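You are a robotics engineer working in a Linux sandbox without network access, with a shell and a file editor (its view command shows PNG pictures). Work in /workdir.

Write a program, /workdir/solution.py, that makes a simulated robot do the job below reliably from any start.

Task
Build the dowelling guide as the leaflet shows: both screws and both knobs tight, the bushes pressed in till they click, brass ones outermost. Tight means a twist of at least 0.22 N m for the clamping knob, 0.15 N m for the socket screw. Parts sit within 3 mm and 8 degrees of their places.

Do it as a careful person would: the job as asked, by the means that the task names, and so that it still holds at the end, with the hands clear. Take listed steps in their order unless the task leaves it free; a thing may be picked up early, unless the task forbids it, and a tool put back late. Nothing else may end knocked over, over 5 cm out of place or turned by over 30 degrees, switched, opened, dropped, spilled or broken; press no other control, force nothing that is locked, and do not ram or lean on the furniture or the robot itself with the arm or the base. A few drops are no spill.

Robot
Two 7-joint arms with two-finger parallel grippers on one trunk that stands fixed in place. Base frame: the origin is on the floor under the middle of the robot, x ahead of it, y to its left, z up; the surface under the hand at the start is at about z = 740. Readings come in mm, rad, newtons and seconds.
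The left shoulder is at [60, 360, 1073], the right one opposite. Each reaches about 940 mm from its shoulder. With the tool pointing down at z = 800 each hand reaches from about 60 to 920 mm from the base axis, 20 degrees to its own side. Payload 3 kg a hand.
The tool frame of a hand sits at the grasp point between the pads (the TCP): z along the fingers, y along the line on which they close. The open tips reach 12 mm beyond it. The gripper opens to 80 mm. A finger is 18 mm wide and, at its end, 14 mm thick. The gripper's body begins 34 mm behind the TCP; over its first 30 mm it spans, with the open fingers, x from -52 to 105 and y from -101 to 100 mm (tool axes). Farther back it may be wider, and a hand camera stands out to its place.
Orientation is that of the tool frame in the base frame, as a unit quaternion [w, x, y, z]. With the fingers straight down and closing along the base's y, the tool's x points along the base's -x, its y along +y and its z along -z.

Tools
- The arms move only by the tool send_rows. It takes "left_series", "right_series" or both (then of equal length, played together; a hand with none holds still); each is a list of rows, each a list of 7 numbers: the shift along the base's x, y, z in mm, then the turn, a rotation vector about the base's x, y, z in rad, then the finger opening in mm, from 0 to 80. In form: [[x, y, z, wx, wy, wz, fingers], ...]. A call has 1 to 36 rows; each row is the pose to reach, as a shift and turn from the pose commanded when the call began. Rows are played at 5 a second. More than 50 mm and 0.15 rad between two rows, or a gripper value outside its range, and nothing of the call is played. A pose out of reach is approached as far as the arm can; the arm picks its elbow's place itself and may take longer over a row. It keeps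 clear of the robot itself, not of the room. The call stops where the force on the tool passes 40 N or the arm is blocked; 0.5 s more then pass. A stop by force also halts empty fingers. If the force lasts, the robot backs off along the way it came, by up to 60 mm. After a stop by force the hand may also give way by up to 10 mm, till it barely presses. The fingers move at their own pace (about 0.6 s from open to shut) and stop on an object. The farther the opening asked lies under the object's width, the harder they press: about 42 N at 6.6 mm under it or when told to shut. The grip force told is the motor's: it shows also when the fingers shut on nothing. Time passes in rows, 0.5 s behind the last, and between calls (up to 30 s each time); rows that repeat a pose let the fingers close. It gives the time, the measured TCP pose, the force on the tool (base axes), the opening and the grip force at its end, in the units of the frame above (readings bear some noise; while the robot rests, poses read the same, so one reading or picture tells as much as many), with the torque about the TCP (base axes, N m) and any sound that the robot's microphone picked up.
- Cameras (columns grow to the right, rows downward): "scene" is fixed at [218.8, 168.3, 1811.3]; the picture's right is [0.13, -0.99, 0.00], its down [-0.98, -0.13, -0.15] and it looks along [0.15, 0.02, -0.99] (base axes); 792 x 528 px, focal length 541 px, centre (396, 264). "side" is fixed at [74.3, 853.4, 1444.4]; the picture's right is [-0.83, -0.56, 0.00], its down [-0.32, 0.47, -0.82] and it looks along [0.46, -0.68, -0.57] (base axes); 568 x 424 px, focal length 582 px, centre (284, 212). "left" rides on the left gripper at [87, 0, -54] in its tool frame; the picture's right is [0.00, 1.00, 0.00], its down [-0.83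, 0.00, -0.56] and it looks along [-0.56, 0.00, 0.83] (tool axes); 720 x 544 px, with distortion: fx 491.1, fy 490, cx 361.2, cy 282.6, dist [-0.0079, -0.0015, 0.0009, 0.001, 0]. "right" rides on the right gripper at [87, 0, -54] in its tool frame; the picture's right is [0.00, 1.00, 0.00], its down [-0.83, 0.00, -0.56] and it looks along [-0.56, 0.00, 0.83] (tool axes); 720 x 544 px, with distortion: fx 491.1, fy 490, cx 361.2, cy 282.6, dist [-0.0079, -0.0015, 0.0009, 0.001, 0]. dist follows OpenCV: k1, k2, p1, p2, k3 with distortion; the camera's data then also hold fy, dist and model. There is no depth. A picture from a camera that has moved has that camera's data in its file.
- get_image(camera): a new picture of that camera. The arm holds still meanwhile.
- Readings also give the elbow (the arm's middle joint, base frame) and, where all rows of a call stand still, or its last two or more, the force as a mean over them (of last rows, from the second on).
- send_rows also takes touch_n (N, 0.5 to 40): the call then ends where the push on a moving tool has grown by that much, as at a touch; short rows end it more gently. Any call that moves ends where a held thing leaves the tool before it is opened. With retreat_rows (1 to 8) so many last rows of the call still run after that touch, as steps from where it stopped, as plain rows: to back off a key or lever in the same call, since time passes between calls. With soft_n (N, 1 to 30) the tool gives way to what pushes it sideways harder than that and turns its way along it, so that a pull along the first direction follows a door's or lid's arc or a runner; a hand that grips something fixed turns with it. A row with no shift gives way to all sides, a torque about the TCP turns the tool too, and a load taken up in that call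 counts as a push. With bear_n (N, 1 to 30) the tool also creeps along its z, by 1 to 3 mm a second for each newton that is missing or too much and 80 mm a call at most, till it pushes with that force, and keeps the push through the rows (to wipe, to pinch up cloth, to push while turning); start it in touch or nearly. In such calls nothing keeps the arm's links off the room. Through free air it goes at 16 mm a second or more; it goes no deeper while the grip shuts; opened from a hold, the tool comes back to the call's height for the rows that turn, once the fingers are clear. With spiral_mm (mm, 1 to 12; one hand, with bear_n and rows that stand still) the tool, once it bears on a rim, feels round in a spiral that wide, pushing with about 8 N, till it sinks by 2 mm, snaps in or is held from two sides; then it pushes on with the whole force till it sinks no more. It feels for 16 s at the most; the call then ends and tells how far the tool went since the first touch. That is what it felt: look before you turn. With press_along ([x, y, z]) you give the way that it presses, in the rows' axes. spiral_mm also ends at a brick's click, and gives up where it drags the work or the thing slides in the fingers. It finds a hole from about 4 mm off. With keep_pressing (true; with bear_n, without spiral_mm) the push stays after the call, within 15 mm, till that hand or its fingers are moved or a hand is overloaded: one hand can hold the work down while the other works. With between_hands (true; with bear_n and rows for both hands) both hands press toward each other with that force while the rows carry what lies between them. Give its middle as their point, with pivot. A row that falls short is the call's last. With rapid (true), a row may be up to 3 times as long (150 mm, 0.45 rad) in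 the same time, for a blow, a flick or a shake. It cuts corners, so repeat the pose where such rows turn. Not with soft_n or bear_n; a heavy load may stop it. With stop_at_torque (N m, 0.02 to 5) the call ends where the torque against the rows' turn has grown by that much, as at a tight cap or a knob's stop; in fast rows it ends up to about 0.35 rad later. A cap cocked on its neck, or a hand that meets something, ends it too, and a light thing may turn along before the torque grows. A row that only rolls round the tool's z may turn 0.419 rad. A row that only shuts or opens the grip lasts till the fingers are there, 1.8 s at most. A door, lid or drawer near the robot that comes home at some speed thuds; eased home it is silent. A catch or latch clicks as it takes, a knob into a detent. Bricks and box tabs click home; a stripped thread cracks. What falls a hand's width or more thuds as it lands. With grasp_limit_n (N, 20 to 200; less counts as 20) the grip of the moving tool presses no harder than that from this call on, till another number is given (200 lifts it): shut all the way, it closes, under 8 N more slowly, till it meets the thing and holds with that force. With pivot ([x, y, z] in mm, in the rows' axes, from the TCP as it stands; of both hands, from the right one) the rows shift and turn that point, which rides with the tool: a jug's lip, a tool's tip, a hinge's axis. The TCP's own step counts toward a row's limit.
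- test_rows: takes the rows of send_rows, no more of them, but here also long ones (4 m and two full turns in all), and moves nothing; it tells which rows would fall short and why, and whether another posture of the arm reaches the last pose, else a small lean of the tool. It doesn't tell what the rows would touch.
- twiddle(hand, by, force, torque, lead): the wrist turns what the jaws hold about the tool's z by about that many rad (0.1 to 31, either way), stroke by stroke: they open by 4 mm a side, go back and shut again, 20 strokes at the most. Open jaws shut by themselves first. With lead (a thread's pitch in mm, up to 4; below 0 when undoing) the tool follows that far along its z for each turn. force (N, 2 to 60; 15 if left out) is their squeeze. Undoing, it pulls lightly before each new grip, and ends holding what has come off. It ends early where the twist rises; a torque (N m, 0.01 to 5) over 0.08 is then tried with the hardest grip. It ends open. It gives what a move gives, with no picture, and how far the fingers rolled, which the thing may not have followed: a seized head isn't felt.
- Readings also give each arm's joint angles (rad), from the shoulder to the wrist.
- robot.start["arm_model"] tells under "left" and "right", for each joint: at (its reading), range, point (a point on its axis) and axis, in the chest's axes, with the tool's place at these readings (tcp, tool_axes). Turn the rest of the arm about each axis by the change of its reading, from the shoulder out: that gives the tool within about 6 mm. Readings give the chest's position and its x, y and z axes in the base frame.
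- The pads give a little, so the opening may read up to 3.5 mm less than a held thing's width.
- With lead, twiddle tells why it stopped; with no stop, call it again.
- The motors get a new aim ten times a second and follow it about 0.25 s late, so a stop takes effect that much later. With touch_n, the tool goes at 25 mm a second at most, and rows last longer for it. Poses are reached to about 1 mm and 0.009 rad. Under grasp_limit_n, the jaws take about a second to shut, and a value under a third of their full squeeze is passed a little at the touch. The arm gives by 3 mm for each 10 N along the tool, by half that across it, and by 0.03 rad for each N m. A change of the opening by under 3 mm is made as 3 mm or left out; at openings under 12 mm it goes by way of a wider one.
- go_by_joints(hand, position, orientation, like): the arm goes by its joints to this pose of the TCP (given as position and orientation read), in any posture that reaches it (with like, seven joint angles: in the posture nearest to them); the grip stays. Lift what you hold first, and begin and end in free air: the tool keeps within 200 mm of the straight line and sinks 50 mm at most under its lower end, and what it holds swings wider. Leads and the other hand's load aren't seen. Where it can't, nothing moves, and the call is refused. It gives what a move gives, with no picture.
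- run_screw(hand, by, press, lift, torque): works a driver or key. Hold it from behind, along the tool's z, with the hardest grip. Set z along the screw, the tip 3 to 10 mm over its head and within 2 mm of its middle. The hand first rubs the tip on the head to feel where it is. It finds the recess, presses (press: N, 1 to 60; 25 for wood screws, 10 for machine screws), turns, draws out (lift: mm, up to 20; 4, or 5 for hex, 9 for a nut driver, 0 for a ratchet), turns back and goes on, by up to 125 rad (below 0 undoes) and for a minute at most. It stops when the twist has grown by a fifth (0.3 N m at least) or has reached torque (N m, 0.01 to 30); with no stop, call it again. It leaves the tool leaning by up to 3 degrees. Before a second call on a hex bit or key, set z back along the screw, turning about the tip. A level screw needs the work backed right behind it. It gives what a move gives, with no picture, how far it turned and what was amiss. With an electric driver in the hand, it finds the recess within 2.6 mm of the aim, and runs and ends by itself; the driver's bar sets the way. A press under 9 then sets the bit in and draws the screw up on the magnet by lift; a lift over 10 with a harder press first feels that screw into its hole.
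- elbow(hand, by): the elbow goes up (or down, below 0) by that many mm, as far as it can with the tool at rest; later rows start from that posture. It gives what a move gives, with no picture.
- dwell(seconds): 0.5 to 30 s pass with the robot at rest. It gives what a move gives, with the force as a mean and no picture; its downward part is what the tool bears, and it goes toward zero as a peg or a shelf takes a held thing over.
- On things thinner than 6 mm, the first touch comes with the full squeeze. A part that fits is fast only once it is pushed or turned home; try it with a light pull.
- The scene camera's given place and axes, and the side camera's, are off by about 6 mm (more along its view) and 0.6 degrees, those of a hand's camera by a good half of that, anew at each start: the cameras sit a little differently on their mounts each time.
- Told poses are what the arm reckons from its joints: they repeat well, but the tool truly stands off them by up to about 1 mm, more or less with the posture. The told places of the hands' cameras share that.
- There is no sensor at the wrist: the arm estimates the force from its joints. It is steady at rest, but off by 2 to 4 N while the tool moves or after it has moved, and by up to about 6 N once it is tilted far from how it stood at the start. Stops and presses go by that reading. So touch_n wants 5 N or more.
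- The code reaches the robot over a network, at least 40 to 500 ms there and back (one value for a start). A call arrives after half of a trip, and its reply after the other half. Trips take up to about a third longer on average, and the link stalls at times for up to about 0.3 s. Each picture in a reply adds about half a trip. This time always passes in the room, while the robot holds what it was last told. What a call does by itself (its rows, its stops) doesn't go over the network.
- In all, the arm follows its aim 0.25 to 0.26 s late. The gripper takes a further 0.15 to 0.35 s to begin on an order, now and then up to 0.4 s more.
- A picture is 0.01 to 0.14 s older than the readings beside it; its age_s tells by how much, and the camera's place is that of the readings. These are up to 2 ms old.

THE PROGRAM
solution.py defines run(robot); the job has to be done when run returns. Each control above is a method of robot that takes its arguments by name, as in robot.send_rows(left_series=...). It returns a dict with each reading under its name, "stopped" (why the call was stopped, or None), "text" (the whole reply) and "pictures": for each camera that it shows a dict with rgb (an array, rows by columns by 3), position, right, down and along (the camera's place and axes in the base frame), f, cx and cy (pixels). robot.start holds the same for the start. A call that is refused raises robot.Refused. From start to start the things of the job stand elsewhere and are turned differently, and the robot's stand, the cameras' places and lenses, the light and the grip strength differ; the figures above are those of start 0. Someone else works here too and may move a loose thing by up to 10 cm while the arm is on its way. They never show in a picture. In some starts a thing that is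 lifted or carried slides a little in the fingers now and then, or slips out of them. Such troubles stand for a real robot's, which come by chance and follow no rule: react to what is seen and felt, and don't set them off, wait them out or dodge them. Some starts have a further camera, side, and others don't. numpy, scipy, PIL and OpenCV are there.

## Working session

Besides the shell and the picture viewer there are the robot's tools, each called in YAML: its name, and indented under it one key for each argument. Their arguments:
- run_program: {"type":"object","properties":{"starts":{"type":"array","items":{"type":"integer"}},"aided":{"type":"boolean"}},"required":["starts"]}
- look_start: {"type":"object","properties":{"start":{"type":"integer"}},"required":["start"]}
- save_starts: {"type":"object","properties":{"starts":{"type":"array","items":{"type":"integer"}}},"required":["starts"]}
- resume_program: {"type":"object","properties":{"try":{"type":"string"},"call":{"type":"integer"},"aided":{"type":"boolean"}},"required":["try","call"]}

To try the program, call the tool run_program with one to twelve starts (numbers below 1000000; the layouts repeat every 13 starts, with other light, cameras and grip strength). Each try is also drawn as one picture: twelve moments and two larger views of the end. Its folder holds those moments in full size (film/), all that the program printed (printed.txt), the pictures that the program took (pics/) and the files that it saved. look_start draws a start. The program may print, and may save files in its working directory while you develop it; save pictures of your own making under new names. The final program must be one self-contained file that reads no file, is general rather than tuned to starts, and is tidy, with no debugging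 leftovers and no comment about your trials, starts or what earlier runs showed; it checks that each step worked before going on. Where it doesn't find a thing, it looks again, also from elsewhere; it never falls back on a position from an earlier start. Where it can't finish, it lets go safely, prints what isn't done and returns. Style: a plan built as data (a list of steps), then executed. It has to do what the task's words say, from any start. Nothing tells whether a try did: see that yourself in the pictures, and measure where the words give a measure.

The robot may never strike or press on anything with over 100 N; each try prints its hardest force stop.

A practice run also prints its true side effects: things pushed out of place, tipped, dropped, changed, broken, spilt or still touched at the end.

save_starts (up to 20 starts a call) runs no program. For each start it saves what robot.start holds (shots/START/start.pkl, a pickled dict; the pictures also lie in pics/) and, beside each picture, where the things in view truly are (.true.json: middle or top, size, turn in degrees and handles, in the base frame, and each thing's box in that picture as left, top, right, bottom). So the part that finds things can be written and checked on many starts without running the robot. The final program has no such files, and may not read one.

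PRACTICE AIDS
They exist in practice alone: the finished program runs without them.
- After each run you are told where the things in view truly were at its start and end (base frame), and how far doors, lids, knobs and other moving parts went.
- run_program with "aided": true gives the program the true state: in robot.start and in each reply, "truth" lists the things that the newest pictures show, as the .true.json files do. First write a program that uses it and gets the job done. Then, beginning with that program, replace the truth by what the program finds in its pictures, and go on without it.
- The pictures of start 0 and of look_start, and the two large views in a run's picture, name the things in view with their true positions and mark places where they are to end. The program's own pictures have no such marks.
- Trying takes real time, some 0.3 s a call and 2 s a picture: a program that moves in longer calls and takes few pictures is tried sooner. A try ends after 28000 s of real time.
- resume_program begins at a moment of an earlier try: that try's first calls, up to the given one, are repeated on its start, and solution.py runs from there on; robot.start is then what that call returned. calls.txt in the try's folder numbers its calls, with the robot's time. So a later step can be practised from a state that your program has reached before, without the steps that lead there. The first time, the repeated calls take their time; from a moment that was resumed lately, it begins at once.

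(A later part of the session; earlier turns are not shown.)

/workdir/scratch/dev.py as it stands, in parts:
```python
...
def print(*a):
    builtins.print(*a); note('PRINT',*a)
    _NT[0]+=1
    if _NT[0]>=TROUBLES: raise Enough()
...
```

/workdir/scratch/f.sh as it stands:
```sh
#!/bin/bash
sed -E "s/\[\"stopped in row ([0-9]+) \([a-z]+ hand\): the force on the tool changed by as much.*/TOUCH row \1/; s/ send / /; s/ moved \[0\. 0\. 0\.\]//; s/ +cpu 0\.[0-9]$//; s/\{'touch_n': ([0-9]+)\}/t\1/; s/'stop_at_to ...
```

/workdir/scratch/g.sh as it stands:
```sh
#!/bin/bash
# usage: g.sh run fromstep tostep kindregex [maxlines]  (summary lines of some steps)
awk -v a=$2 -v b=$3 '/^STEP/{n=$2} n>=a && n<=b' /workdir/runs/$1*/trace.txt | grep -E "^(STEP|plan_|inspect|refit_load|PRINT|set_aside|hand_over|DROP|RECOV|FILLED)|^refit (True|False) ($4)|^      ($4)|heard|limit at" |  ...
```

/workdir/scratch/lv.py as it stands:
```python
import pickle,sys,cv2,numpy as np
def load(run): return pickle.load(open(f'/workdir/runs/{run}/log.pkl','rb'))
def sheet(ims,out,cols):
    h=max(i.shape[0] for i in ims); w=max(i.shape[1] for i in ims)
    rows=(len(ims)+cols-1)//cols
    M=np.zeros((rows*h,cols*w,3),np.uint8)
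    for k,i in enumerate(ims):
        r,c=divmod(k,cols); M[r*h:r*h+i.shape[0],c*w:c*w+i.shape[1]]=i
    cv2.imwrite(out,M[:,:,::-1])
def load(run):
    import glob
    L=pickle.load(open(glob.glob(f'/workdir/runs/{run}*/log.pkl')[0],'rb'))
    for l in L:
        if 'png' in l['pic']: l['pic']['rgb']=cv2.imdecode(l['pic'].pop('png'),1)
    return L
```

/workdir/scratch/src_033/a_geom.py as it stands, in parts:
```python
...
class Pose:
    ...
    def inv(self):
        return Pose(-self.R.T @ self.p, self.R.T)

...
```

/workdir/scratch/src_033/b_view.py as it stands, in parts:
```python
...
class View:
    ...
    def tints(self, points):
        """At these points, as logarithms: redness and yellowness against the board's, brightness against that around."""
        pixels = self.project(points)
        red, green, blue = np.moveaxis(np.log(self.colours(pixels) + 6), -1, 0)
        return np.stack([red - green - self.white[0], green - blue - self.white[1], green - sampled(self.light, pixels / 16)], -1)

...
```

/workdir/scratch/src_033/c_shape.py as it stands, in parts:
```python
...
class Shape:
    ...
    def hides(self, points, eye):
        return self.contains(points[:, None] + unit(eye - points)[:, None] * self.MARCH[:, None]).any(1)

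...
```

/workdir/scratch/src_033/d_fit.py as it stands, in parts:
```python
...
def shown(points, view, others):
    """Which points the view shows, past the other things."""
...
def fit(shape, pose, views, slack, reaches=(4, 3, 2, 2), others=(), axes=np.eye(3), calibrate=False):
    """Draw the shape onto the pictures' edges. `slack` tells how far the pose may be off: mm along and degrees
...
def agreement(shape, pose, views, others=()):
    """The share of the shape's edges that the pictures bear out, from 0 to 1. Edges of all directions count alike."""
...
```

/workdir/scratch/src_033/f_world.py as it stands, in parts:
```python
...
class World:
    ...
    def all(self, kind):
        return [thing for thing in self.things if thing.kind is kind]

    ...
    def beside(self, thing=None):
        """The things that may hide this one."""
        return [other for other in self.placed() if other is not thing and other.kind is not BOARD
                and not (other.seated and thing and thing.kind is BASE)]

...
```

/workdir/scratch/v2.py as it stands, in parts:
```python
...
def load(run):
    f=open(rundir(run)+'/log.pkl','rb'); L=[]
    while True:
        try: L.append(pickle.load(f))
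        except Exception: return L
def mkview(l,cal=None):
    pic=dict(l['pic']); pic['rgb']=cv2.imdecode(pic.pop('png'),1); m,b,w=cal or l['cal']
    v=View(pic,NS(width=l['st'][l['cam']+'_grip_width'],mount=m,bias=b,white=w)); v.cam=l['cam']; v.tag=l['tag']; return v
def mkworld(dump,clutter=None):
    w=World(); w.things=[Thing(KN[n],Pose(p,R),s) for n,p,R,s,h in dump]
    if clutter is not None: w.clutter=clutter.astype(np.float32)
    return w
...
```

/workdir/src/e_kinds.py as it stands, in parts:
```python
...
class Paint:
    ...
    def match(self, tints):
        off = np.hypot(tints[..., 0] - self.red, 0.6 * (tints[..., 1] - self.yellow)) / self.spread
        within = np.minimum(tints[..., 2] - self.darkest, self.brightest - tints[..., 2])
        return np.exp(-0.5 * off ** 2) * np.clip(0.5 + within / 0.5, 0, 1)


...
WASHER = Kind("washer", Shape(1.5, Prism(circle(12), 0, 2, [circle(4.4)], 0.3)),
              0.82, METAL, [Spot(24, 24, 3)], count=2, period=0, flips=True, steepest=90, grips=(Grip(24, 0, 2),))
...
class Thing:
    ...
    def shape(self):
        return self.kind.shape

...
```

run_program:
  starts: [101,102,103,104,105,106]
  aided: true

```text
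start 101: the program ran to its end; ended at 450 s after 331 calls; force stops 0; side effects: none; picture: runs/035_start101/film.png
truly, at the start (base frame, mm): 
truly, at the end (base frame, mm): 
drop washer: test drop
drop washer: the washer is no longer where it was
drop washer: the washer is no longer where it was
drop washer: the washer is no longer where it was
drop washer: the washer is no longer where it was
drop washer: the washer is no longer where it was
drop washer: the washer is no longer where it was
drop washer: the washer is no longer where it was
Not done: drop washer; drop hex key; drop hex key; drop washer; drop knob; drop hex key; drop hex key; drop spacer; drop washer; drop stop bar; drop knob; drop brass bush; take the hands away
last step 3 calls 331 sim 449.4 real 439 cpu 53

start 102: the program ran to its end; ended at 338 s after 230 calls; force stops 0; side effects: none; picture: runs/035_start102/film.png
truly, at the start (base frame, mm): dowelling guide base middle [481.0, 65.0, 788.0], turned -90.0 degrees; aluminium stop bar middle [590.0, 47.0, 761.0], turned 70.0 degrees; blue guide plate middle [382.0, 65.0, 757.0], turned -90.0 degrees; spacer block middle [252.0, 50.0, 754.0], turned -141.0 degrees; wide washer middle [492.0, 250.0, 767.0], turned -90.0 degrees; spacer block middle [261.0, -65.0, 758.0], turned -62.0 degrees; wide washer middle [548.0, 250.0, 767.0], turned -90.0 degrees; clamping knob middle [346.0, 297.0, 765.0], turned 134.0 degrees; socket screw middle [565.0, -55.0, 757.0], turned -51.0 degrees; clamping knob middle [305.0, -157.0, 765.0], turned -31.0 degrees; socket screw middle [250.0, -125.0, 747.0], turned 147.0 degrees; brass bush middle [569.0, 207.0, 762.0], turned 21.0 degrees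; steel bush middle [513.0, 202.0, 762.0], turned 28.0 degrees; steel bush middle [383.0, -115.0, 762.0], turned -98.0 degrees; brass bush middle [262.0, 327.0, 749.0], turned 7.0 degrees; t-handle hex key middle [582.0, -125.0, 810.0], turned -90.0 degrees
truly, at the end (base frame, mm): dowelling guide base middle [481.0, 65.0, 788.0], turned -90.0 degrees; aluminium stop bar middle [590.0, 47.0, 761.0], turned 70.0 degrees; blue guide plate middle [382.0, 65.0, 757.0], turned -90.0 degrees; spacer block middle [252.0, 50.0, 754.0], turned -141.0 degrees; wide washer middle [401.0, 236.0, 753.0], turned -44.0 degrees; spacer block middle [261.0, -65.0, 758.0], turned -63.0 degrees; wide washer middle [548.0, 250.0, 767.0], turned -90.0 degrees; clamping knob middle [346.0, 297.0, 765.0], turned 134.0 degrees; socket screw middle [565.0, -55.0, 757.0], turned -51.0 degrees; clamping knob middle [305.0, -157.0, 765.0], turned -31.0 degrees; socket screw middle [250.0, -125.0, 747.0], turned 147.0 degrees; brass bush middle [569.0, 207.0, 762.0], turned 21.0 degrees; steel bush middle [513.0, 202.0, 762.0], turned 28.0 degrees; steel bush middle [383.0, -115.0, 762.0], turned -98.0 degrees; brass bush middle [262.0, 327.0, 749.0], turned 7.0 degrees; t-handle hex key middle [445.0, 75.0, 845.0], turned -76.0 degrees
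drop washer: test drop
drop hex key: test drop
drop hex key: test drop
Traceback (most recent call last):
  File "solution.py", line 2263, in run
    try: _run(SPY)
         ~~~~^^^^^
  File "solution.py", line 2146, in run
    if not attempt(cell, *step):
           ~~~~~~~^^^^^^^^^^^^^
  File "solution.py", line 2260, in attempt
    r=_attempt(cell,title,*a)
  File "solution.py", line 2131, in attempt
    action(cell, *arguments)
    ~~~~~~^^^^^^^^^^^^^^^^^^
  File "solution.py", line 2273, in action
    if kind is KEY and 'd' in state and filled(cell,seat): return note('FILLED')
                                        ~~~~~~^^^^^^^^^^^
  File "solution.py", line 1903, in filled
    thing = occupant(cell, seat)
  File "solution.py", line 1892, in occupant
    place = seat.pose(cell.world)(seat.kind.shape.middle)
            ~~~~~~~~~^^^^^^^^^^^^
  File "solution.py", line 1377, in pose
    return world.the(self.anchor).pose @ Pose(self.place, turn(Z, self.yaw))
           ~~~~~~~~~^^^^^^^^^^^^^
  File "solution.py", line 662, in the
    return self.all(kind)[0]
           ~~~~~~~~~~~~~~^^^
IndexError: list index out of range

last step 3 calls 230 sim 337.9 real 420 cpu 52

start 103: the program ran to its end; ended at 1659 s after 1050 calls; force stops 2, the hardest at 40 N; side effects: none; picture: runs/035_start103/film.png
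truly, at the start (base frame, mm): dowelling guide base middle [581.0, -85.0, 788.0], turned -90.0 degrees; aluminium stop bar middle [675.0, -85.0, 761.0], turned -90.0 degrees; blue guide plate middle [482.0, -85.0, 757.0], turned -90.0 degrees; spacer block middle [384.0, 49.0, 763.0], turned 113.0 degrees; wide washer middle [592.0, 100.0, 767.0], turned -90.0 degrees; spacer block middle [408.0, -279.0, 763.0], turned -110.0 degrees; wide washer middle [648.0, 100.0, 767.0], turned -90.0 degrees; clamping knob middle [475.0, 157.0, 765.0], turned -124.0 degrees; socket screw middle [370.0, -161.0, 753.0], turned 165.0 degrees; clamping knob middle [492.0, -303.0, 765.0], turned -86.0 degrees; socket screw middle [436.0, -141.0, 757.0], turned -131.0 degrees; brass bush middle [392.0, -88.0, 762.0], turned 0.0 degrees; steel bush middle [674.0, -183.0, 762.0], turned -124.0 degrees; steel bush middle [356.0, -281.0, 753.0], turned -103.0 degrees; brass bush middle [430.0, 30.0, 762.0], turned -21.0 degrees; washer rest middle [620.0, 100.0, 759.0], turned 0.0 degrees
truly, at the end (base frame, mm): dowelling guide base middle [581.0, -85.0, 788.0], turned -90.0 degrees; aluminium stop bar middle [675.0, -85.0, 761.0], turned -90.0 degrees; blue guide plate middle [481.0, -84.0, 757.0], turned -90.0 degrees; spacer block middle [460.0, -235.0, 763.0], turned 90.0 degrees; wide washer middle [521.0, -118.0, 753.0], turned 155.0 degrees; spacer block middle [408.0, -279.0, 763.0], turned -110.0 degrees; wide washer middle [511.0, -193.0, 753.0], turned -18.0 degrees; clamping knob middle [441.0, 105.0, 765.0], turned -150.0 degrees; socket screw middle [370.0, -162.0, 753.0], turned 165.0 degrees; clamping knob middle [496.0, -309.0, 765.0], turned -81.0 degrees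; socket screw middle [437.0, -142.0, 757.0], turned -70.0 degrees; brass bush middle [392.0, -88.0, 762.0], turned 0.0 degrees; steel bush middle [674.0, -183.0, 762.0], turned -124.0 degrees; steel bush middle [356.0, -281.0, 753.0], turned -103.0 degrees; brass bush middle [430.0, 30.0, 762.0], turned -21.0 degrees; caddy middle [542.0, -451.0, 755.0], turned -90.0 degrees
drop washer: test drop
drop hex key: test drop
drop hex key: test drop
drop washer: test drop
drop knob: test drop
drop hex key: test drop
drop hex key: test drop
drop hex key: the hex key is no longer where it was
drop hex key: the hands met in passing the hex key
drop spacer: test drop
drop washer: test drop
drop washer: the washer is no longer where it was
drop washer: the washer is no longer where it was
drop washer: the washer is no longer where it was
drop washer: the washer is no longer where it was
drop washer: the washer is no longer where it was
drop washer: the washer is no longer where it was
drop washer: the washer is no longer where it was
Not done: drop washer; drop stop bar; drop knob; drop brass bush; take the hands away
last step 11 calls 1050 sim 1658.4 real 1653 cpu 166

start 104: the program ran to its end; ended at 3311 s after 1645 calls; force stops 0; side effects: none; picture: runs/035_start104/film.png
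truly, at the start (base frame, mm): dowelling guide base middle [481.0, 115.0, 788.0], turned -90.0 degrees; aluminium stop bar middle [576.0, 126.0, 761.0], turned -86.0 degrees; blue guide plate middle [382.0, 115.0, 757.0], turned -90.0 degrees; spacer block middle [345.0, 270.0, 763.0], turned -128.0 degrees; wide washer middle [492.0, 300.0, 767.0], turned -90.0 degrees; spacer block middle [620.0, -22.0, 754.0], turned 90.0 degrees; wide washer middle [548.0, 300.0, 767.0], turned -90.0 degrees; clamping knob middle [423.0, 313.0, 765.0], turned 9.0 degrees; socket screw middle [627.0, 123.0, 746.0], turned 168.0 degrees; clamping knob middle [286.0, 197.0, 765.0], turned -164.0 degrees; socket screw middle [332.0, -100.0, 757.0], turned -105.0 degrees; brass bush middle [265.0, 75.0, 753.0], turned -3.0 degrees; steel bush middle [263.0, -12.0, 753.0], turned 12.0 degrees; steel bush middle [530.0, 249.0, 762.0], turned 71.0 degrees; brass bush middle [324.0, -6.0, 762.0], turned -56.0 degrees; t-handle hex key middle [582.0, -75.0, 810.0], turned -90.0 degrees
truly, at the end (base frame, mm): dowelling guide base middle [481.0, 115.0, 788.0], turned -90.0 degrees; aluminium stop bar middle [576.0, 126.0, 761.0], turned -86.0 degrees; blue guide plate middle [382.0, 115.0, 757.0], turned -90.0 degrees; spacer block middle [345.0, 270.0, 763.0], turned -128.0 degrees; wide washer middle [379.0, -56.0, 753.0], turned 93.0 degrees; spacer block middle [620.0, -22.0, 754.0], turned 90.0 degrees; wide washer middle [548.0, 300.0, 767.0], turned -90.0 degrees; clamping knob middle [423.0, 313.0, 765.0], turned 9.0 degrees; socket screw middle [627.0, 123.0, 746.0], turned 168.0 degrees; clamping knob middle [286.0, 197.0, 765.0], turned -164.0 degrees; socket screw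 middle [332.0, -100.0, 757.0], turned -105.0 degrees; brass bush middle [265.0, 75.0, 753.0], turned -3.0 degrees; steel bush middle [263.0, -12.0, 753.0], turned 12.0 degrees; steel bush middle [530.0, 249.0, 762.0], turned 71.0 degrees; brass bush middle [324.0, -6.0, 762.0], turned -55.0 degrees; dark filler stick middle [366.0, 407.0, 765.0], turned 90.0 degrees
drop washer: test drop
drop hex key: test drop
drop hex key: test drop
drop hex key: not to be found: hex key
drop hex key: not to be found: hex key
drop hex key: not to be found: hex key
drop hex key: not to be found: hex key
drop hex key: not to be found: hex key
last step 3 calls 1645 sim 3310.2 real 3308 cpu 1037

start 105: the program ran to its end; ended at 802 s after 553 calls; force stops 1, the hardest at 40 N; side effects: none; picture: runs/035_start105/film.png
truly, at the start (base frame, mm): dowelling guide base middle [539.0, 47.0, 788.0], turned -79.0 degrees; aluminium stop bar middle [670.0, 105.0, 752.0], turned -92.0 degrees; blue guide plate middle [432.0, 65.0, 757.0], turned -90.0 degrees; spacer block middle [329.0, 210.0, 763.0], turned 40.0 degrees; wide washer middle [542.0, 250.0, 767.0], turned -90.0 degrees; spacer block middle [319.0, -166.0, 761.0], turned 107.0 degrees; wide washer middle [598.0, 250.0, 767.0], turned -90.0 degrees; clamping knob middle [474.0, 245.0, 765.0], turned -98.0 degrees; socket screw middle [295.0, -80.0, 746.0], turned -61.0 degrees; clamping knob middle [366.0, 40.0, 765.0], turned -173.0 degrees; socket screw middle [522.0, -92.0, 757.0], turned -108.0 degrees; brass bush middle [448.0, -149.0, 762.0], turned -112.0 degrees; steel bush middle [313.0, 298.0, 753.0], turned -65.0 degrees; steel bush middle [283.0, 143.0, 750.0], turned 68.0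 degrees; brass bush middle [647.0, -38.0, 762.0], turned -90.0 degrees; t-handle hex key middle [632.0, -125.0, 810.0], turned -90.0 degrees
truly, at the end (base frame, mm): dowelling guide base middle [539.0, 47.0, 788.0], turned -79.0 degrees; aluminium stop bar middle [670.0, 105.0, 752.0], turned -92.0 degrees; blue guide plate middle [432.0, 65.0, 757.0], turned -90.0 degrees; spacer block middle [329.0, 210.0, 763.0], turned 40.0 degrees; wide washer middle [379.0, 180.0, 753.0], turned -108.0 degrees; spacer block middle [319.0, -166.0, 761.0], turned 107.0 degrees; wide washer middle [548.0, 106.0, 778.0], turned -117.0 degrees; clamping knob middle [474.0, 245.0, 765.0], turned -98.0 degrees; socket screw middle [295.0, -80.0, 746.0], turned -61.0 degrees; clamping knob middle [366.0, 40.0, 765.0], turned -173.0 degrees; socket screw middle [522.0, -92.0, 757.0], turned -108.0 degrees; brass bush middle [448.0, -149.0, 762.0], turned -112.0 degrees; steel bush middle [313.0, 298.0, 753.0], turned -65.0 degrees; steel bush middle [283.0, 143.0, 750.0], turned 68.0 degrees; brass bush middle [647.0, -38.0, 762.0], turned -90.0 degrees; cork rubbing block middle [422.0, 473.0, 758.0], turned -82.0 degrees
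drop washer: test drop
drop hex key: test drop
drop hex key: test drop
drop washer: test drop
drop washer: the washer is no longer where it was
drop washer: the washer is no longer where it was
drop washer: the washer is no longer where it was
drop washer: the washer is no longer where it was
drop washer: the washer is no longer where it was
drop washer: the washer is no longer where it was
drop washer: the washer is no longer where it was
Not done: drop washer; drop knob; drop hex key; drop hex key; drop spacer; drop washer; drop stop bar; drop knob; drop brass bush; take the hands away
last step 6 calls 553 sim 802.3 real 867 cpu 166

start 106: the program ran to its end; ended at 1940 s after 1241 calls; force stops 0; side effects: none; picture: runs/035_start106/film.png
truly, at the start (base frame, mm): dowelling guide base middle [581.0, -85.0, 788.0], turned -90.0 degrees; aluminium stop bar middle [675.0, -85.0, 761.0], turned -90.0 degrees; blue guide plate middle [482.0, -85.0, 757.0], turned -90.0 degrees; spacer block middle [717.0, 129.0, 758.0], turned -151.0 degrees; wide washer middle [592.0, 100.0, 767.0], turned -90.0 degrees; spacer block middle [359.0, -296.0, 754.0], turned 177.0 degrees; wide washer middle [648.0, 100.0, 767.0], turned -90.0 degrees; clamping knob middle [471.0, 154.0, 765.0], turned -150.0 degrees; socket screw middle [489.0, -217.0, 757.0], turned -173.0 degrees; clamping knob middle [340.0, -142.0, 759.0], turned -93.0 degrees; socket screw middle [567.0, 62.0, 757.0], turned 61.0 degrees; brass bush middle [496.0, 82.0, 762.0], turned 37.0 degrees; steel bush middle [425.0, 87.0, 762.0], turned -16.0 degrees; steel bush middle [435.0, -195.0, 762.0], turned 89.0 degrees; brass bush middle [603.0, 50.0, 762.0], turned -112.0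 degrees; t-handle hex key middle [682.0, -275.0, 810.0], turned -90.0 degrees
truly, at the end (base frame, mm): dowelling guide base middle [581.0, -85.0, 788.0], turned -90.0 degrees; aluminium stop bar middle [520.0, 126.0, 761.0], turned -75.0 degrees; blue guide plate middle [482.0, -85.0, 757.0], turned -90.0 degrees; spacer block middle [660.0, 45.0, 763.0], turned 0.0 degrees; wide washer middle [440.0, -276.0, 753.0], turned -158.0 degrees; spacer block middle [359.0, -296.0, 754.0], turned 177.0 degrees; wide washer middle [520.0, -171.0, 753.0], turned -104.0 degrees; clamping knob middle [642.0, -219.0, 767.0], turned 1.0 degrees; socket screw middle [489.0, -217.0, 757.0], turned -173.0 degrees; clamping knob middle [460.0, 125.0, 765.0], turned -150.0 degrees; socket screw middle [566.0, 62.0, 757.0], turned 61.0 degrees; brass bush middle [480.0, 65.0, 762.0], turned 40.0 degrees; steel bush middle [424.0, 87.0, 762.0], turned -15.0 degrees; steel bush middle [435.0, -195.0, 762.0], turned 89.0 degrees; brass bush middle [661.0, -103.0, 762.0], turned -107.0 degrees; caddy middle [542.0, -451.0, 755.0], turned -90.0 degrees
drop washer: test drop
drop hex key: test drop
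drop hex key: test drop
drop washer: test drop
drop knob: test drop
drop hex key: test drop
drop hex key: test drop
drop hex key: the hands met in passing the hex key
drop spacer: test drop
drop washer: test drop
drop stop bar: test drop
drop knob: test drop
drop knob: the knob does not sit in the fingers as it should
drop knob: the knob does not sit in the fingers as it should
drop brass bush: test drop
The dowelling guide is built.
last step 14 calls 1241 sim 1939.8 real 2239 cpu 410
```

```bash
cd /workdir; scratch/g.sh 035_start101 1 1 "washer" 22 | grep -v rest; echo; scratch/g.sh 035_start103 9 9 "washer" 19 | grep -v rest; echo;  scratch/g.sh 035_start105 4 4 "washer" 19 | grep -v rest; for r in 101 103 105; do grep -B1 -E "^(refit|inspect) False washer" runs/035_start$r/trace.txt | grep -o "pic [0-9]*" | tr '\n' ' '; echo; done
```

```text
STEP 1 drop washer call 57 t 77.5 real 108
plan_pick cost 12.0 left p[545.6 200.2 772.8] lean 15 yaw -1 held[ 4.1 -0.   6.8] psi 15 w 24 o 36  cpu 1.0
refit True washer [541.8 200.5 767. ] yaw -0.9 tilt 0.0  moved [ 0.3  0.3 -0. ] [0.84]
refit_load washer [541.7 200.9 817. ] yaw -1.2 tilt 2.3  grasp [2.5 0.6 6.9] rot 12.9  [0.96]
plan_put cost 3.9 left p[510.   97.3 820.2] lean 13 yaw -90 held[ 3.9 -0.6  7.2] psi 13 w 24 o 36
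DROP washer [485.7  59.6 862.3] yaw -21.3 tilt 2.2 
PRINT drop washer: test drop
      washer [597.5 200.4 767. ] yaw -3.6 tilt 0.0 
      washer [463.6  46.2 753. ] yaw -0.8 tilt 0.0   [1.01, 0.91, 0.95, 0.95, 0.88, 0.84] cpu 3.6
plan_pick cost 28.3 left p[466.1  46.2 764.7] lean 0 yaw -1 held[ 2.5 -0.  12.7] psi 0 w 24 o 32  cpu 1.0
refit False washer [463.6  46.2 753. ] yaw -0.8 tilt 0.0  [0.49, 0.49]
PRINT drop washer: the washer is no longer where it was
      washer [597.5 200.4 767. ] yaw -3.6 tilt 0.0 
      washer [463.6  46.2 753. ] yaw -0.8 tilt 0.0   [0.95, 0.96, 1.0, 0.89, 1.07, 0.89] cpu 3.3
plan_pick cost 28.3 left p[466.1  46.2 764.7] lean 0 yaw -1 held[ 2.5 -0.  12.7] psi 0 w 24 o 32  cpu 1.1
refit False washer [463.6  46.2 753. ] yaw -0.8 tilt 0.0  [0.48, 0.48]
PRINT drop washer: the washer is no longer where it was
      washer [597.5 200.4 767. ] yaw -3.6 tilt 0.0 
      washer [464.6  46.4 753. ] yaw 2.5 tilt 0.0   [0.91, 0.89, 1.06, 0.73, 0.83, 0.81] cpu 3.4

STEP 9 drop washer call 761 t 1257.0 real 1295
plan_pick cost 24.0 right p[500.   82.5 764.7] lean 0 yaw 88 held[ 0.  -0.  12.7] psi 0 w 24 o 36  cpu 1.0
refit True washer [499.8  82.4 753. ] yaw 88.2 tilt 0.0 err[-0.2 -0.6  0. ] yaw 22.0 tilt 0 moved [-0.2 -0.1  0. ] [0.93]
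   #767 1267.6 r 8 t7 p[499.2, 82.5, 764.5] F[1.1, 0.9, 0.1] T0.08 w35.9 ['stopped in row 8 (right hand): the force on the tool passed its limit at 40 N (the readings are
refit_load washer [499.1  82.3 802.7] yaw 88.0 tilt 1.5 err[ 0.1 -0.7 -0.3] yaw 21.0 tilt 0 grasp [ 0.7  0.7 11.8] rot 1.5  [0.85]
plan_put cost 1.6 right p[561.2   0.8 825.8] lean 1 yaw 45 held[ 0.4 -0.8 12.8] psi 1 w 22 o 34
DROP washer [ 526.6 -119.1  856.2] yaw 85.8 tilt 1.3 err[-0.4 -1.1  0.2] yaw 19.0 tilt 0
PRINT drop washer: test drop
      washer [ 510.7 -193.   753. ] yaw -3.3 tilt 0.0 err[-0.3 -0.  -0. ] yaw -18.0 tilt 180
      washer [ 520.3 -118.   753. ] yaw -3.9 tilt 0.0 err[-0.7 -0.  -0. ] yaw 155.0 tilt 180  [1.18, 1.02, 1.06, 1.04, 1.02, 0.98] cpu 3.6
plan_pick cost 25.7 right p[ 517.8 -117.9  764.7] lean 0 yaw -4 held[-2.5 -0.  12.7] psi 0 w 24 o 36
refit False washer [ 520.3 -118.   753. ] yaw -3.9 tilt 0.0 err[-0.7 -0.  -0. ] yaw 155.0 tilt 180 [0.56, 0.56]
PRINT drop washer: the washer is no longer where it was
      washer [ 510.7 -193.   753. ] yaw -3.3 tilt 0.0 err[-0.3 -0.  -0. ] yaw -18.0 tilt 180
      washer [ 520.3 -118.   753. ] yaw -3.9 tilt 0.0 err[-0.7 -0.  -0. ] yaw 155.0 tilt 180  [1.0, 0.94, 0.96, 1.11, 0.91, 0.92] cpu 3.4
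plan_pick cost 25.7 right p[ 517.8 -117.9  764.7] lean 0 yaw -4 held[-2.5 -0.  12.7] psi 0 w 24 o 36  cpu 1.1
refit False washer [ 520.3 -118.   753. ] yaw -3.9 tilt 0.0 err[-0.7 -0.  -0. ] yaw 155.0 tilt 180 [0.54, 0.54]

STEP 4 drop washer call 269 t 426.2 real 525
plan_pick cost 8.8 left p[598.2 249.5 773.6] lean 7 yaw -1 held[0.9 0.  7.6] psi 8 w 24 o 36
refit True washer [597.9 249.8 767. ] yaw -0.8 tilt 0.0 err[-0.1 -0.2 -0. ] yaw -90.0 tilt 0 moved [ 0.5  0.3 -0. ] [0.84]
refit_load washer [597.7 251.  816.8] yaw -0.7 tilt 1.5 err[-0.3  0.  -0.2] yaw -90.0 tilt 2 grasp [-0.1  0.6  7. ] rot 6.2  [0.87]
plan_put cost 1.9 left p[501.4 126.2 821. ] lean 6 yaw -79 held[ 0.7 -0.5  8. ] psi 6 w 24 o 36
DROP washer [546.1 105.2 860.2] yaw -28.2 tilt 1.4 err[ 0.1 -0.8 -0.8] yaw -118.0 tilt 2
PRINT drop washer: test drop
      washer [388.4 257.1 753. ] yaw -48.3 tilt 0.0 err[-0.6 -0.9 -0. ] yaw -108.0 tilt 0
      washer [547.8 105.5 777.9] yaw -0.0 tilt 12.8 err[-0.2 -0.5 -0.1] yaw -117.0 tilt 10  [0.77, 1.03, 1.0, 0.99, 1.01, 0.94] cpu 4.2
plan_pick NONE  cpu 4.2
plan_pick cost 23.8 left p[388.4 257.1 764.7] lean 0 yaw -48 held[ 0.   0.  12.7] psi 0 w 24 o 36  cpu 1.0
refit False washer [388.4 257.1 753. ] yaw -48.3 tilt 0.0 err[ 9.4 77.1 -0. ] yaw -108.0 tilt 0 [0.01, 0.02]
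PRINT drop washer: the washer is no longer where it was
      washer [547.8 105.5 777.9] yaw 92.5 tilt 12.8 err[-0.2 -0.5 -0.1] yaw -117.0 tilt 10
      washer [379.6 179.7 753. ] yaw 1.5 tilt 0.0 err[ 0.6 -0.3 -0. ] yaw -108.0 tilt 0  [0.88, 0.93, 0.98, 0.78, 0.95, 0.96] cpu 4.3
plan_pick NONE  cpu 4.1
plan_pick cost 24.8 right p[379.6 179.7 764.7] lean 0 yaw 106 held[-0.   0.  12.7] psi 0 w 24 o 36
pic 46 pic 63 pic 80 pic 97 pic 114 pic 131 pic 148 
pic 280 pic 297 pic 314 pic 331 pic 348 pic 365 pic 382 
pic 116 pic 133 pic 150 pic 167 pic 184 pic 201 pic 218 
```

```bash
cd /workdir; timeout 200 python3 scratch/sh.py 035_start101:46:washer 035_start103:280:washer 035_start105:133:washer 035_start101:46:all; grep -E "^refit False washer" runs/035_start105/trace.txt | cut -c1-150 | head -4
```

```text
refit False washer [388.4 257.1 753. ] yaw -48.3 tilt 0.0 err[ 9.4 77.1 -0. ] yaw -108.0 tilt 0 moved [0. 0. 0.] [0.01, 0.02] cpu 0.0
refit False washer [379.6 179.7 753. ] yaw 1.5 tilt 0.0 err[ 0.6 -0.3 -0. ] yaw -108.0 tilt 0 moved [0. 0. 0.] [0.6, 0.6] cpu 0.0
refit False washer [379.6 179.7 753. ] yaw 1.5 tilt 0.0 err[ 0.6 -0.3 -0. ] yaw -108.0 tilt 0 moved [0. 0. 0.] [0.56, 0.56] cpu 0.0
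refit False washer [379.6 179.7 753. ] yaw 1.5 tilt 0.0 err[ 0.6 -0.3 -0. ] yaw -108.0 tilt 0 moved [0. 0. 0.] [0.6, 0.58] cpu 0.0
```

View /workdir/scratch/o.png

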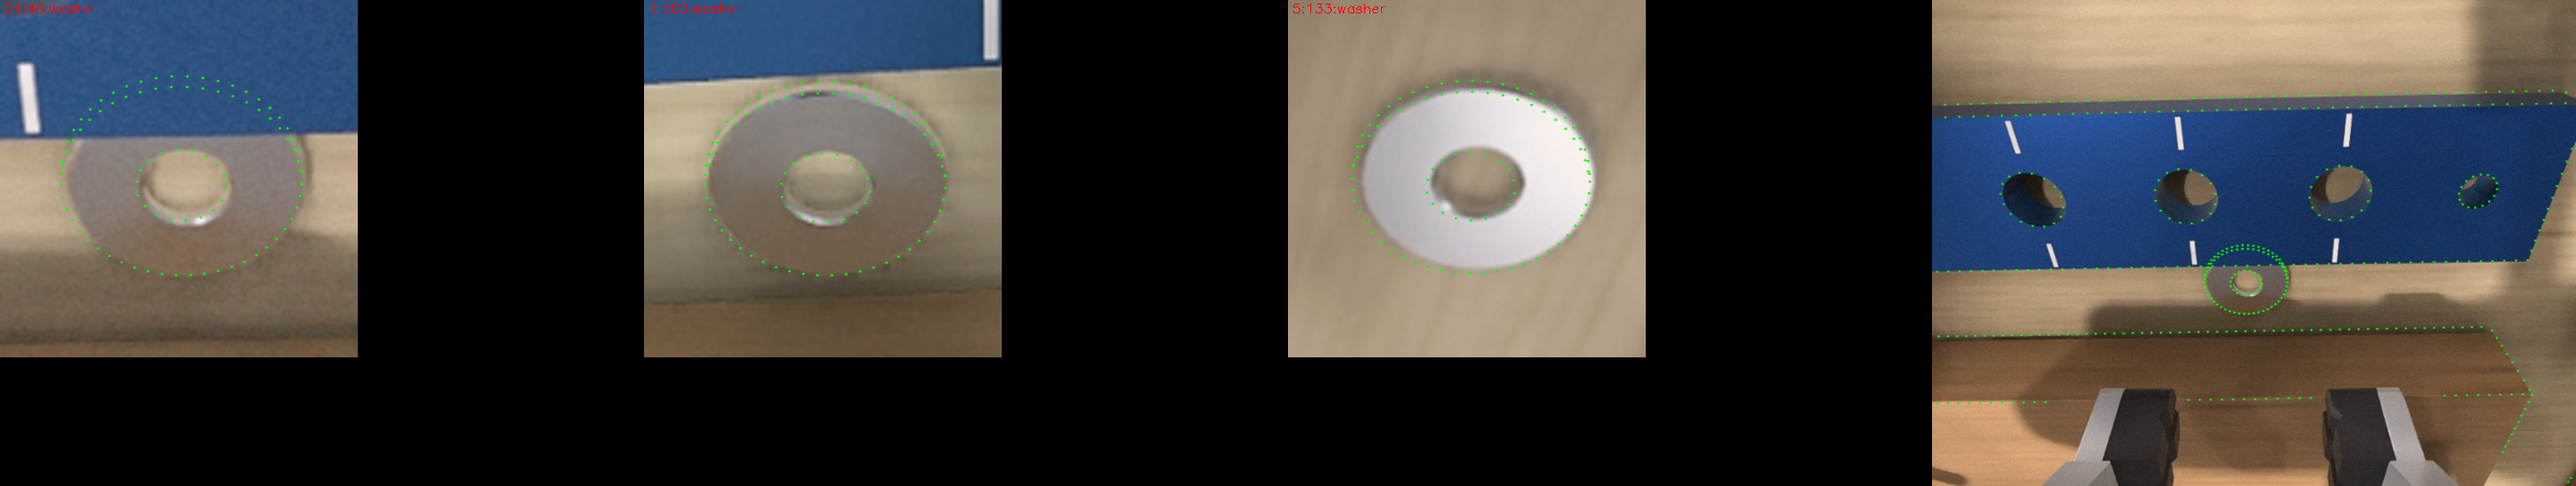

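```bash
cd /workdir; cat src/b_view.py
```

```text
# ---------------------------------------------------------------- pictures

CAMERA = Pose((87, 0, -54), np.column_stack([Y, (-0.8272, 0, -0.5619), (-0.5619, 0, 0.8272)]))   # in the tool frame


def box_corners(x, y, z):
    return np.array([(a, b, c) for a in x for b in y for c in z], float)


def sampled(image, pixels):
    grid = np.asarray(pixels, np.float32).reshape(len(pixels), -1, 2)
    found = cv2.remap(image, grid[..., 0], grid[..., 1], cv2.INTER_LINEAR, borderMode=cv2.BORDER_REPLICATE)
    return found.reshape(*pixels.shape[:-1], *image.shape[2:]).astype(np.float32)


class View:
    """A hand camera's picture. The hand's bias and its camera's mount (shift and rotation in the camera's
    axes) correct the told place; its white is the colour that the work board has in this camera."""

    def __init__(self, picture, hand):
        self.rgb, self.opening, self.white = np.asarray(picture["rgb"]), hand.width, hand.white
        self.height, self.width = self.rgb.shape[:2]
        self.focal = np.array([picture["f"], picture.get("fy", picture["f"])], float)
        self.centre = np.array([picture["cx"], picture["cy"]], float)
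        self.dist = np.array(picture.get("dist", np.zeros(5)), float)
        u, _, vt = np.linalg.svd(np.column_stack([picture[k] for k in ("right", "down", "along")]))
        self.told = Pose(picture["position"] + hand.bias, u @ vt)
        self.tool = self.told @ CAMERA.inv()
        self.remount(hand.mount)
        coarse = np.log(cv2.blur(self.rgb[..., 1], (8, 8))[::16, ::16] + np.float32(6))
        self.light = np.maximum(ndimage.percentile_filter(coarse, 75, 11), np.percentile(coarse, 75) - 0.4)

    def remount(self, mount):
        self.mount = np.array(mount, float)
        self.pose = self.told @ Pose(mount[:3], rot(mount[3:]))
        self.fingers = np.zeros((self.height, self.width), np.uint8)
        for side in (1, -1):
            inner = side * (self.opening / 2 - 0.5)
            corners = np.vstack([box_corners((-11, 11), (inner, inner + side * 18), (13,)),
                                 box_corners((-13, 14), (inner, inner + side * 36), (-30,))])
            cv2.fillConvexPoly(self.fingers, cv2.convexHull(self.project(self.tool(corners)).astype(np.int32)), 1)

    def depth(self, points):
        return (np.asarray(points, float) - self.pose.p) @ self.pose.axis

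    def project(self, points):
        local = (np.asarray(points, float) - self.pose.p) @ self.pose.R
        x, y = (local[..., k] / np.maximum(local[..., 2], 1.0) for k in (0, 1))
        k1, k2, p1, p2, k3 = self.dist
        r2 = np.minimum(x * x + y * y, 2.0)
        radial = 1 + r2 * (k1 + r2 * (k2 + r2 * k3))
        bent = np.stack([x * radial + 2 * p1 * x * y + p2 * (r2 + 2 * x * x),
                         y * radial + 2 * p2 * x * y + p1 * (r2 + 2 * y * y)], -1)
        return bent * self.focal + self.centre

    def rays(self, pixels):
        flat = (np.asarray(pixels, float).reshape(-1, 1, 2) - self.centre) / self.focal
        flat = cv2.undistortPoints(flat, np.eye(3), self.dist).reshape(-1, 2)
        return unit(np.column_stack([flat, np.ones(len(flat))]) @ self.pose.R.T)

    def on_level(self, pixels, z):
        """Where the pixels' rays meet the level z."""
        rays = self.rays(pixels)
        return self.pose.p + rays * ((z - self.pose.p[2]) / rays[:, 2:])

    def sees(self, points, margin=4):
        """Which points lie in the picture and not behind a finger."""
        pixels = self.project(points)
        inside = ((pixels >= margin) & (pixels < (self.width - margin, self.height - margin))).all(-1)
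        column, row = (np.clip(pixels[..., k], 0, size - 1).astype(int) for k, size in enumerate((self.width, self.height)))
        between = np.abs((points - self.tool.p) @ self.tool.R[:, 1]) < self.opening / 2 - 0.5
        return inside & (between | (self.fingers[row, column] == 0))

    def colours(self, pixels):
        return sampled(self.rgb, pixels)

    def tints(self, points):
        """At these points, as logarithms: redness and yellowness against the board's, brightness against that around."""
        pixels = self.project(points)
        red, green, blue = np.moveaxis(np.log(self.colours(pixels) + 6), -1, 0)
        return np.stack([red - green - self.white[0], green - blue - self.white[1], green - sampled(self.light, pixels / 16)], -1)

    def edges_near(self, pixels, normals, reach):
        """Along each normal: the offset (px) and the contrast of the clearest edge, nearer ones preferred."""
        steps = np.arange(-reach - 2, reach + 2.1, 0.5)
        along = normals[:, ::-1] * (1, -1)
        line = pixels[:, None] + normals[:, None] * steps[:, None]
        profile = sum((self.colours(line + k * along[:, None]) / 255) ** 1.5 for k in (-1.2, 0, 1.2)) / 3
        profile = (profile[:, :-2] + profile[:, 1:-1] + profile[:, 2:]) / 3
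        slope = np.linalg.norm(profile[:, 4:] - profile[:, :-4], axis=2)
        level = np.log(profile + 0.04)
        contrast = np.linalg.norm(level[:, 5:-1] - level[:, 1:-5], axis=2)
        contrast *= (slope[:, 1:-1] >= slope[:, :-2]) & (slope[:, 1:-1] > slope[:, 2:])
        steps = steps[4:-4]
        merit = np.sqrt(contrast) * np.exp(-0.5 * (steps / (0.8 * reach)) ** 2)
        rows, best = np.arange(len(pixels)), merit.argmax(1)
        before, top, after = (slope[rows, best + k] for k in range(3))
        fine = 0.25 * (before - after) / np.minimum(before - 2 * top + after, -1e-6)
        return steps[best] + np.clip(fine, -0.25, 0.25), contrast[rows, best]


class EdgeMap:
    """How clear an edge of each direction is round a point of a view, smeared by about 2 mm."""
    DIRECTIONS = 8

    def __init__(self, view, centre, radius):
        scale = view.focal[0] / view.depth(centre)
        self.size = min(2 * int(1.5 * radius * scale) + 1, view.width + 40)
        self.corner = np.clip(np.round(view.project(centre)) - self.size // 2, -20, view.width + 20 - self.size)
        pixels = lattice(np.arange(self.size), np.arange(self.size))[..., ::-1] + self.corner
        level = cv2.GaussianBlur(np.log((view.colours(pixels) / 255) ** 1.5 + 0.04), (0, 0), 0.8)
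        dx, dy = (cv2.Sobel(level, cv2.CV_32F, *order, scale=0.3) for order in ((1, 0), (0, 1)))
        turns = np.arange(self.DIRECTIONS) * np.pi / self.DIRECTIONS
        across = [np.linalg.norm(float(np.cos(a)) * dx + float(np.sin(a)) * dy, axis=2) for a in turns]
        smear = np.ones((2 * round(0.7 * scale) + 1,) * 2)
        layers = [np.clip((across[k] - 1.5 * across[k - self.DIRECTIONS // 2]) / 0.3, 0, 1) for k in range(len(turns))]
        self.clarity = np.ravel([cv2.GaussianBlur(cv2.dilate(layer, smear), (0, 0), 0.7 * scale) for layer in layers])

    def total(self, pixels, normals, shifts):
        """The sum over the edge points, for each shift (px) of them all."""
        direction = np.round(np.arctan2(normals[:, 1], normals[:, 0]) * self.DIRECTIONS / np.pi) % self.DIRECTIONS
        first = (direction * self.size ** 2 + np.round(pixels - self.corner) @ (1, self.size)).astype(int)
        return self.clarity.take(first[:, None] + (np.round(shifts) @ (1, self.size)).astype(int), mode="clip").sum(0)
```

```bash
cd /workdir; cat > scratch/x5.py <<'EOF'
exec(open('/workdir/scratch/v2.py').read())
for run,ks in (('035_start101',(46,63)),('035_start103',(280,297)),('035_start105',(133,150))):
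    L=load(run)
    for k in ks:
        l=L[k]; v=mkview(l); w=mkworld(l['world']); th=min(w.all(WASHER),key=lambda t:np.linalg.norm(t.middle-v.tool.p)); o=w.beside(th)
        pose=fit(WASHER.shape,th.pose,[v],(3,3,.01,.01,.01,5),(10,6,4,3,2),o)
        pts=pose(WASHER.shape.sample); sh=~WASHER.shape.hides(WASHER.shape.sample,pose.inv()(v.pose.p))&shown(pts,v,o); t=v.tints(pts[sh])
        print(run,k,round(agreement(WASHER.shape,pose,[v],o)/WASHER.clarity,2),round(WASHER.paint.match(t).mean(),2),np.median(t,0),pose.p-th.pose.p)
EOF
timeout 300 python3 scratch/x5.py; grep -h -E "^(refit|inspect) False" runs/0[23]*/trace.txt | grep -v -E "base|stand|err\[-?[0-9.]* +-?[0-9]{2,}|err\[ *-?[0-9]{2,}" | grep "err" | sed -E 's/ moved \[0. 0. 0.\]//; s/ cpu.*//; s/yaw [-0-9.]+ //g' | cut -c1-130 | head -50
```

```text
035_start101 46 0.88 0.2 [ 0.01 -0.02  0.02] [ 0.02  0.58 -0.  ]
035_start101 63 0.84 0.2 [ 0.01 -0.02  0.04] [0.23 0.15 0.  ]
035_start103 280 0.91 0.21 [ 0.01 -0.03 -0.03] [-0.    0.21 -0.  ]
035_start103 297 0.87 0.21 [ 0.   -0.03 -0.05] [ 0.43  0.18 -0.  ]
035_start105 133 0.61 0.57 [-0.09 -0.21  0.04] [-0.5  -0.72 -0.  ]
035_start105 150 0.56 0.56 [-0.09 -0.22  0.03] [-0.59 -0.6  -0.  ]
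inspect False socket screw [355.8 -65.7 756.9] tilt 83.8 err[-1.2  1.3 -0.1] tilt 82 [0.55, 0.54, 0.28, 0.54, 0.53, 0.55]
refit False socket screw [ 608.8 -130.6  791. ] tilt 0.0 err[-0.2  0.4 -0. ] tilt 0 [0.6, 0.6]
refit False socket screw [558.    2.8 791. ] tilt 0.0 err[  0.  -16.2  -0. ] tilt 0 [0.05, 0.19]
refit False hex key [ 578.  -124.   808.7] tilt 2.5 err[ 0.  -0.  -1.3] tilt 2 [0.63, 0.63]
refit False spacer [461.  200.8 789. ] tilt 0.0 err[ 0.  -0.2 -0. ] tilt 0 [0.59, 0.59]
refit False steel bush [460.   94.9 809.9] tilt 0.0 err[ 0.  -0.1 -0.1] tilt 0 [0.65, 0.65]
refit False stop bar [507.5 114.1 784. ] tilt 0.0 err[ 0.5  0.1 -0. ] tilt 0 [0.59, 0.59]
inspect False washer rest [570.4 250.5 759. ] tilt 0.0 err[ 0.4  0.5 -0. ] tilt 0 [0.28, 0.28, 0.27, 0.28, 0.28, 0.27]
refit False stop bar [608.6 -83.1 784. ] tilt 0.0 err[ 0.6 -0.1 -0. ] tilt 0 [0.5, 0.5]
refit False hex key [ 681.  -275.1  810. ] tilt 0.0 err[-5.  -2.1 -0. ] tilt 5 [0.29, 0.34]
refit False washer [560.8   4.8 811. ] tilt 0.0 err[-0.2  0.8 -0. ] tilt 0 [0.62, 0.62]
inspect False steel bush [654.6 -63.  761.9] tilt 0.0 err[-0.4  0.  -0.1] tilt 0 [0.76, 0.79, 0.46, 0.79, 0.76, 0.78]
refit False hex key [ 681.8 -224.9  810. ] tilt 0.0 err[-4.2  2.1 -0. ] tilt 5 [0.23, 0.35]
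inspect False washer rest [627.6 121.2 759. ] tilt 0.0 err[ 0.6  0.2 -0. ] tilt 0 [0.29, 0.29, 0.28, 0.29, 0.29, 0.28]
refit False washer [566.5  -1.  811. ] tilt 0.0 err[ 1.5  1.  -0. ] tilt 0 [0.4, 0.41]
refit False guide plate [431.5  65.  757. ] tilt 0.0 err[ 8.5 69.   0. ] tilt 0 [0.16, 0.18]
refit False hex key [ 634.5 -276.   810. ] tilt 0.0 err[ 2.5 -2.  -0. ] tilt 3 [0.45, 0.59]
refit False guide plate [434.5 -85.  757. ] tilt 0.0 err[  4.5 -76.    0. ] tilt 0 [0.2, 0.52]
refit False spacer [512.5 151.6 789. ] tilt 0.0 err[ 0.5  0.6 -0. ] tilt 0 [0.62, 0.62]
refit False hex key [ 630.1 -226.4  810. ] tilt 0.0 err[ 2.1 -0.4 -0. ] tilt 5 [0.33, 0.45]
inspect False brass bush [716.3 192.4 756.9] tilt 87.9 err[  0.3 -81.6   7.9] tilt 73 [0.36, 0.39, 0.39, 0.47, 0.49, 0.43]
inspect False brass bush [724.4 193.2 771.4] tilt 97.8 err[  8.4 -80.8  22.4] tilt 73 [0.45, 0.36, 0.37, 0.48, 0.41, 0.45]
inspect False brass bush [722.6 234.4 769.4] tilt 118.2 err[  6.6 -39.6  20.4] tilt 73 [0.47, 0.44, 0.47, 0.46, 0.46, 0.51]
inspect False brass bush [722.9 179.2 756.4] tilt 74.3 err[  6.9 -94.8   7.4] tilt 73 [0.36, 0.37, 0.34, 0.39, 0.11, 0.42]
refit False washer [ 562.  -120.1  811. ] tilt 0.0 err[ 1.   0.9 -0. ] tilt 0 [0.57, 0.57]
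refit False socket screw [ 534.3 -221.8  756.6] tilt 81.4 err[ 0.3  0.2 -0.4] tilt 82 [0.6, 0.59]
refit False hex key [ 630.8 -126.6  810. ] tilt 0.0 err[-5.2  0.4 -0. ] tilt 5 [0.32, 0.12]
refit False steel bush [516.2  64.4 809.9] tilt 0.0 err[ 0.2 -0.6 -1.1] tilt 0 [0.4, 0.4]
refit False washer [512.8  51.4 811. ] tilt 0.0 err[-0.2  0.4 -0. ] tilt 0 [0.56, 0.56]
refit False hex key [ 630.2 -175.4  810. ] tilt 0.0 err[-3.8 -0.4 -0. ] tilt 5 [0.28, 0.36]
refit False spacer [520.1 105.4 789. ] tilt 0.0 err[-0.9 -0.6 -0. ] tilt 0 [0.65, 0.65]
refit False steel bush [558.8 -61.8 809.9] tilt 0.0 err[-1.2  1.2 -1.1] tilt 0 [0.63, 0.63]
inspect False steel bush [558.8 -61.8 809.9] tilt 0.0 err[-1.2  1.2 -1.1] tilt 0 [0.6, 0.3, 0.32, 0.6, 0.6, 0.28]
inspect False steel bush [559.7 -62.7 809.9] tilt 3.4 err[-0.3  0.3 -0.1] tilt 0 [0.57, 0.59, 0.26, 0.59, 0.59, 0.57]
inspect False socket screw [ 515.1 -134.3  752.1] tilt 92.3 err[   6.1 -203.3  -32.9] tilt 0 [0.17, 0.15, 0.11, 0.1, 0.15, 0.13]
refit False steel bush [ 515.8 -102.1  809.9] tilt 0.0 err[-0.2 -0.1 -0.1] tilt 0 [0.58, 0.58]
refit False hex key [ 630.9 -125.4  810. ] tilt 0.0 err[-5.1 -1.4 -0. ] tilt 5 [0.28, 0.29]
refit False washer [467.3   4.6 811. ] tilt 0.0 err[-0.7 -0.4 -0. ] tilt 0 [0.65, 0.67]
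refit False steel bush [458.8 199.7 761.9] tilt 0.0 err[-2.2  0.7 -0.1] tilt 0 [0.64, 0.64]
refit False steel bush [491.9  67.5 809.9] tilt 0.0 err[-1.1 -0.5 -1.1] tilt 0 [0.61, 0.61]
refit False steel bush [337.4 -17.3 761.9] tilt 0.0 err[-1.6  0.7 -0.1] tilt 0 [0.52, 0.31]
refit False brass bush [523.2 132.9 809.9] tilt 0.0 err[-0.8 -0.1 -1.1] tilt 0 [0.24, 0.09]
refit False brass bush [523.3 133.  809.9] tilt 0.0 err[-0.7 -0.  -0.1] tilt 0 [0.44, 0.37]
refit False brass bush [523.9 132.9 809.9] tilt 0.0 err[-0.1  0.9 -0.1] tilt 0 [0.41, 0.4]
refit False stop bar [559.4  65.9 784. ] tilt 0.0 err[ 0.4  0.9 -0. ] tilt 0 [0.42, 0.42]
refit False washer [506.7 -19.4 811. ] tilt 0.0 err[-0.3  1.6 -0. ] tilt 0 [0.43, 0.43]
refit False steel bush [519.2  44.  809.9] tilt 0.0 err[ 0.2  1.  -0.1] tilt 0 [0.57, 0.58]
inspect False stop bar [629.4  82.5 760.5] tilt 6.2 err[ 1.4  2.5 -9.5] tilt 162 [0.35, 0.35, 0.35, 0.35, 0.35, 0.35]
inspect False stop bar [628.8  82.8 759.8] tilt 6.6 err[  0.8   2.8 -10.2] tilt 162 [0.38, 0.38, 0.34, 0.38, 0.38, 0.34]
inspect False stop bar [627.9  83.8 762.6] tilt 7.8 err[-0.1  3.8 -7.4] tilt 162 [0.38, 0.38, 0.32, 0.38, 0.38, 0.32]
```

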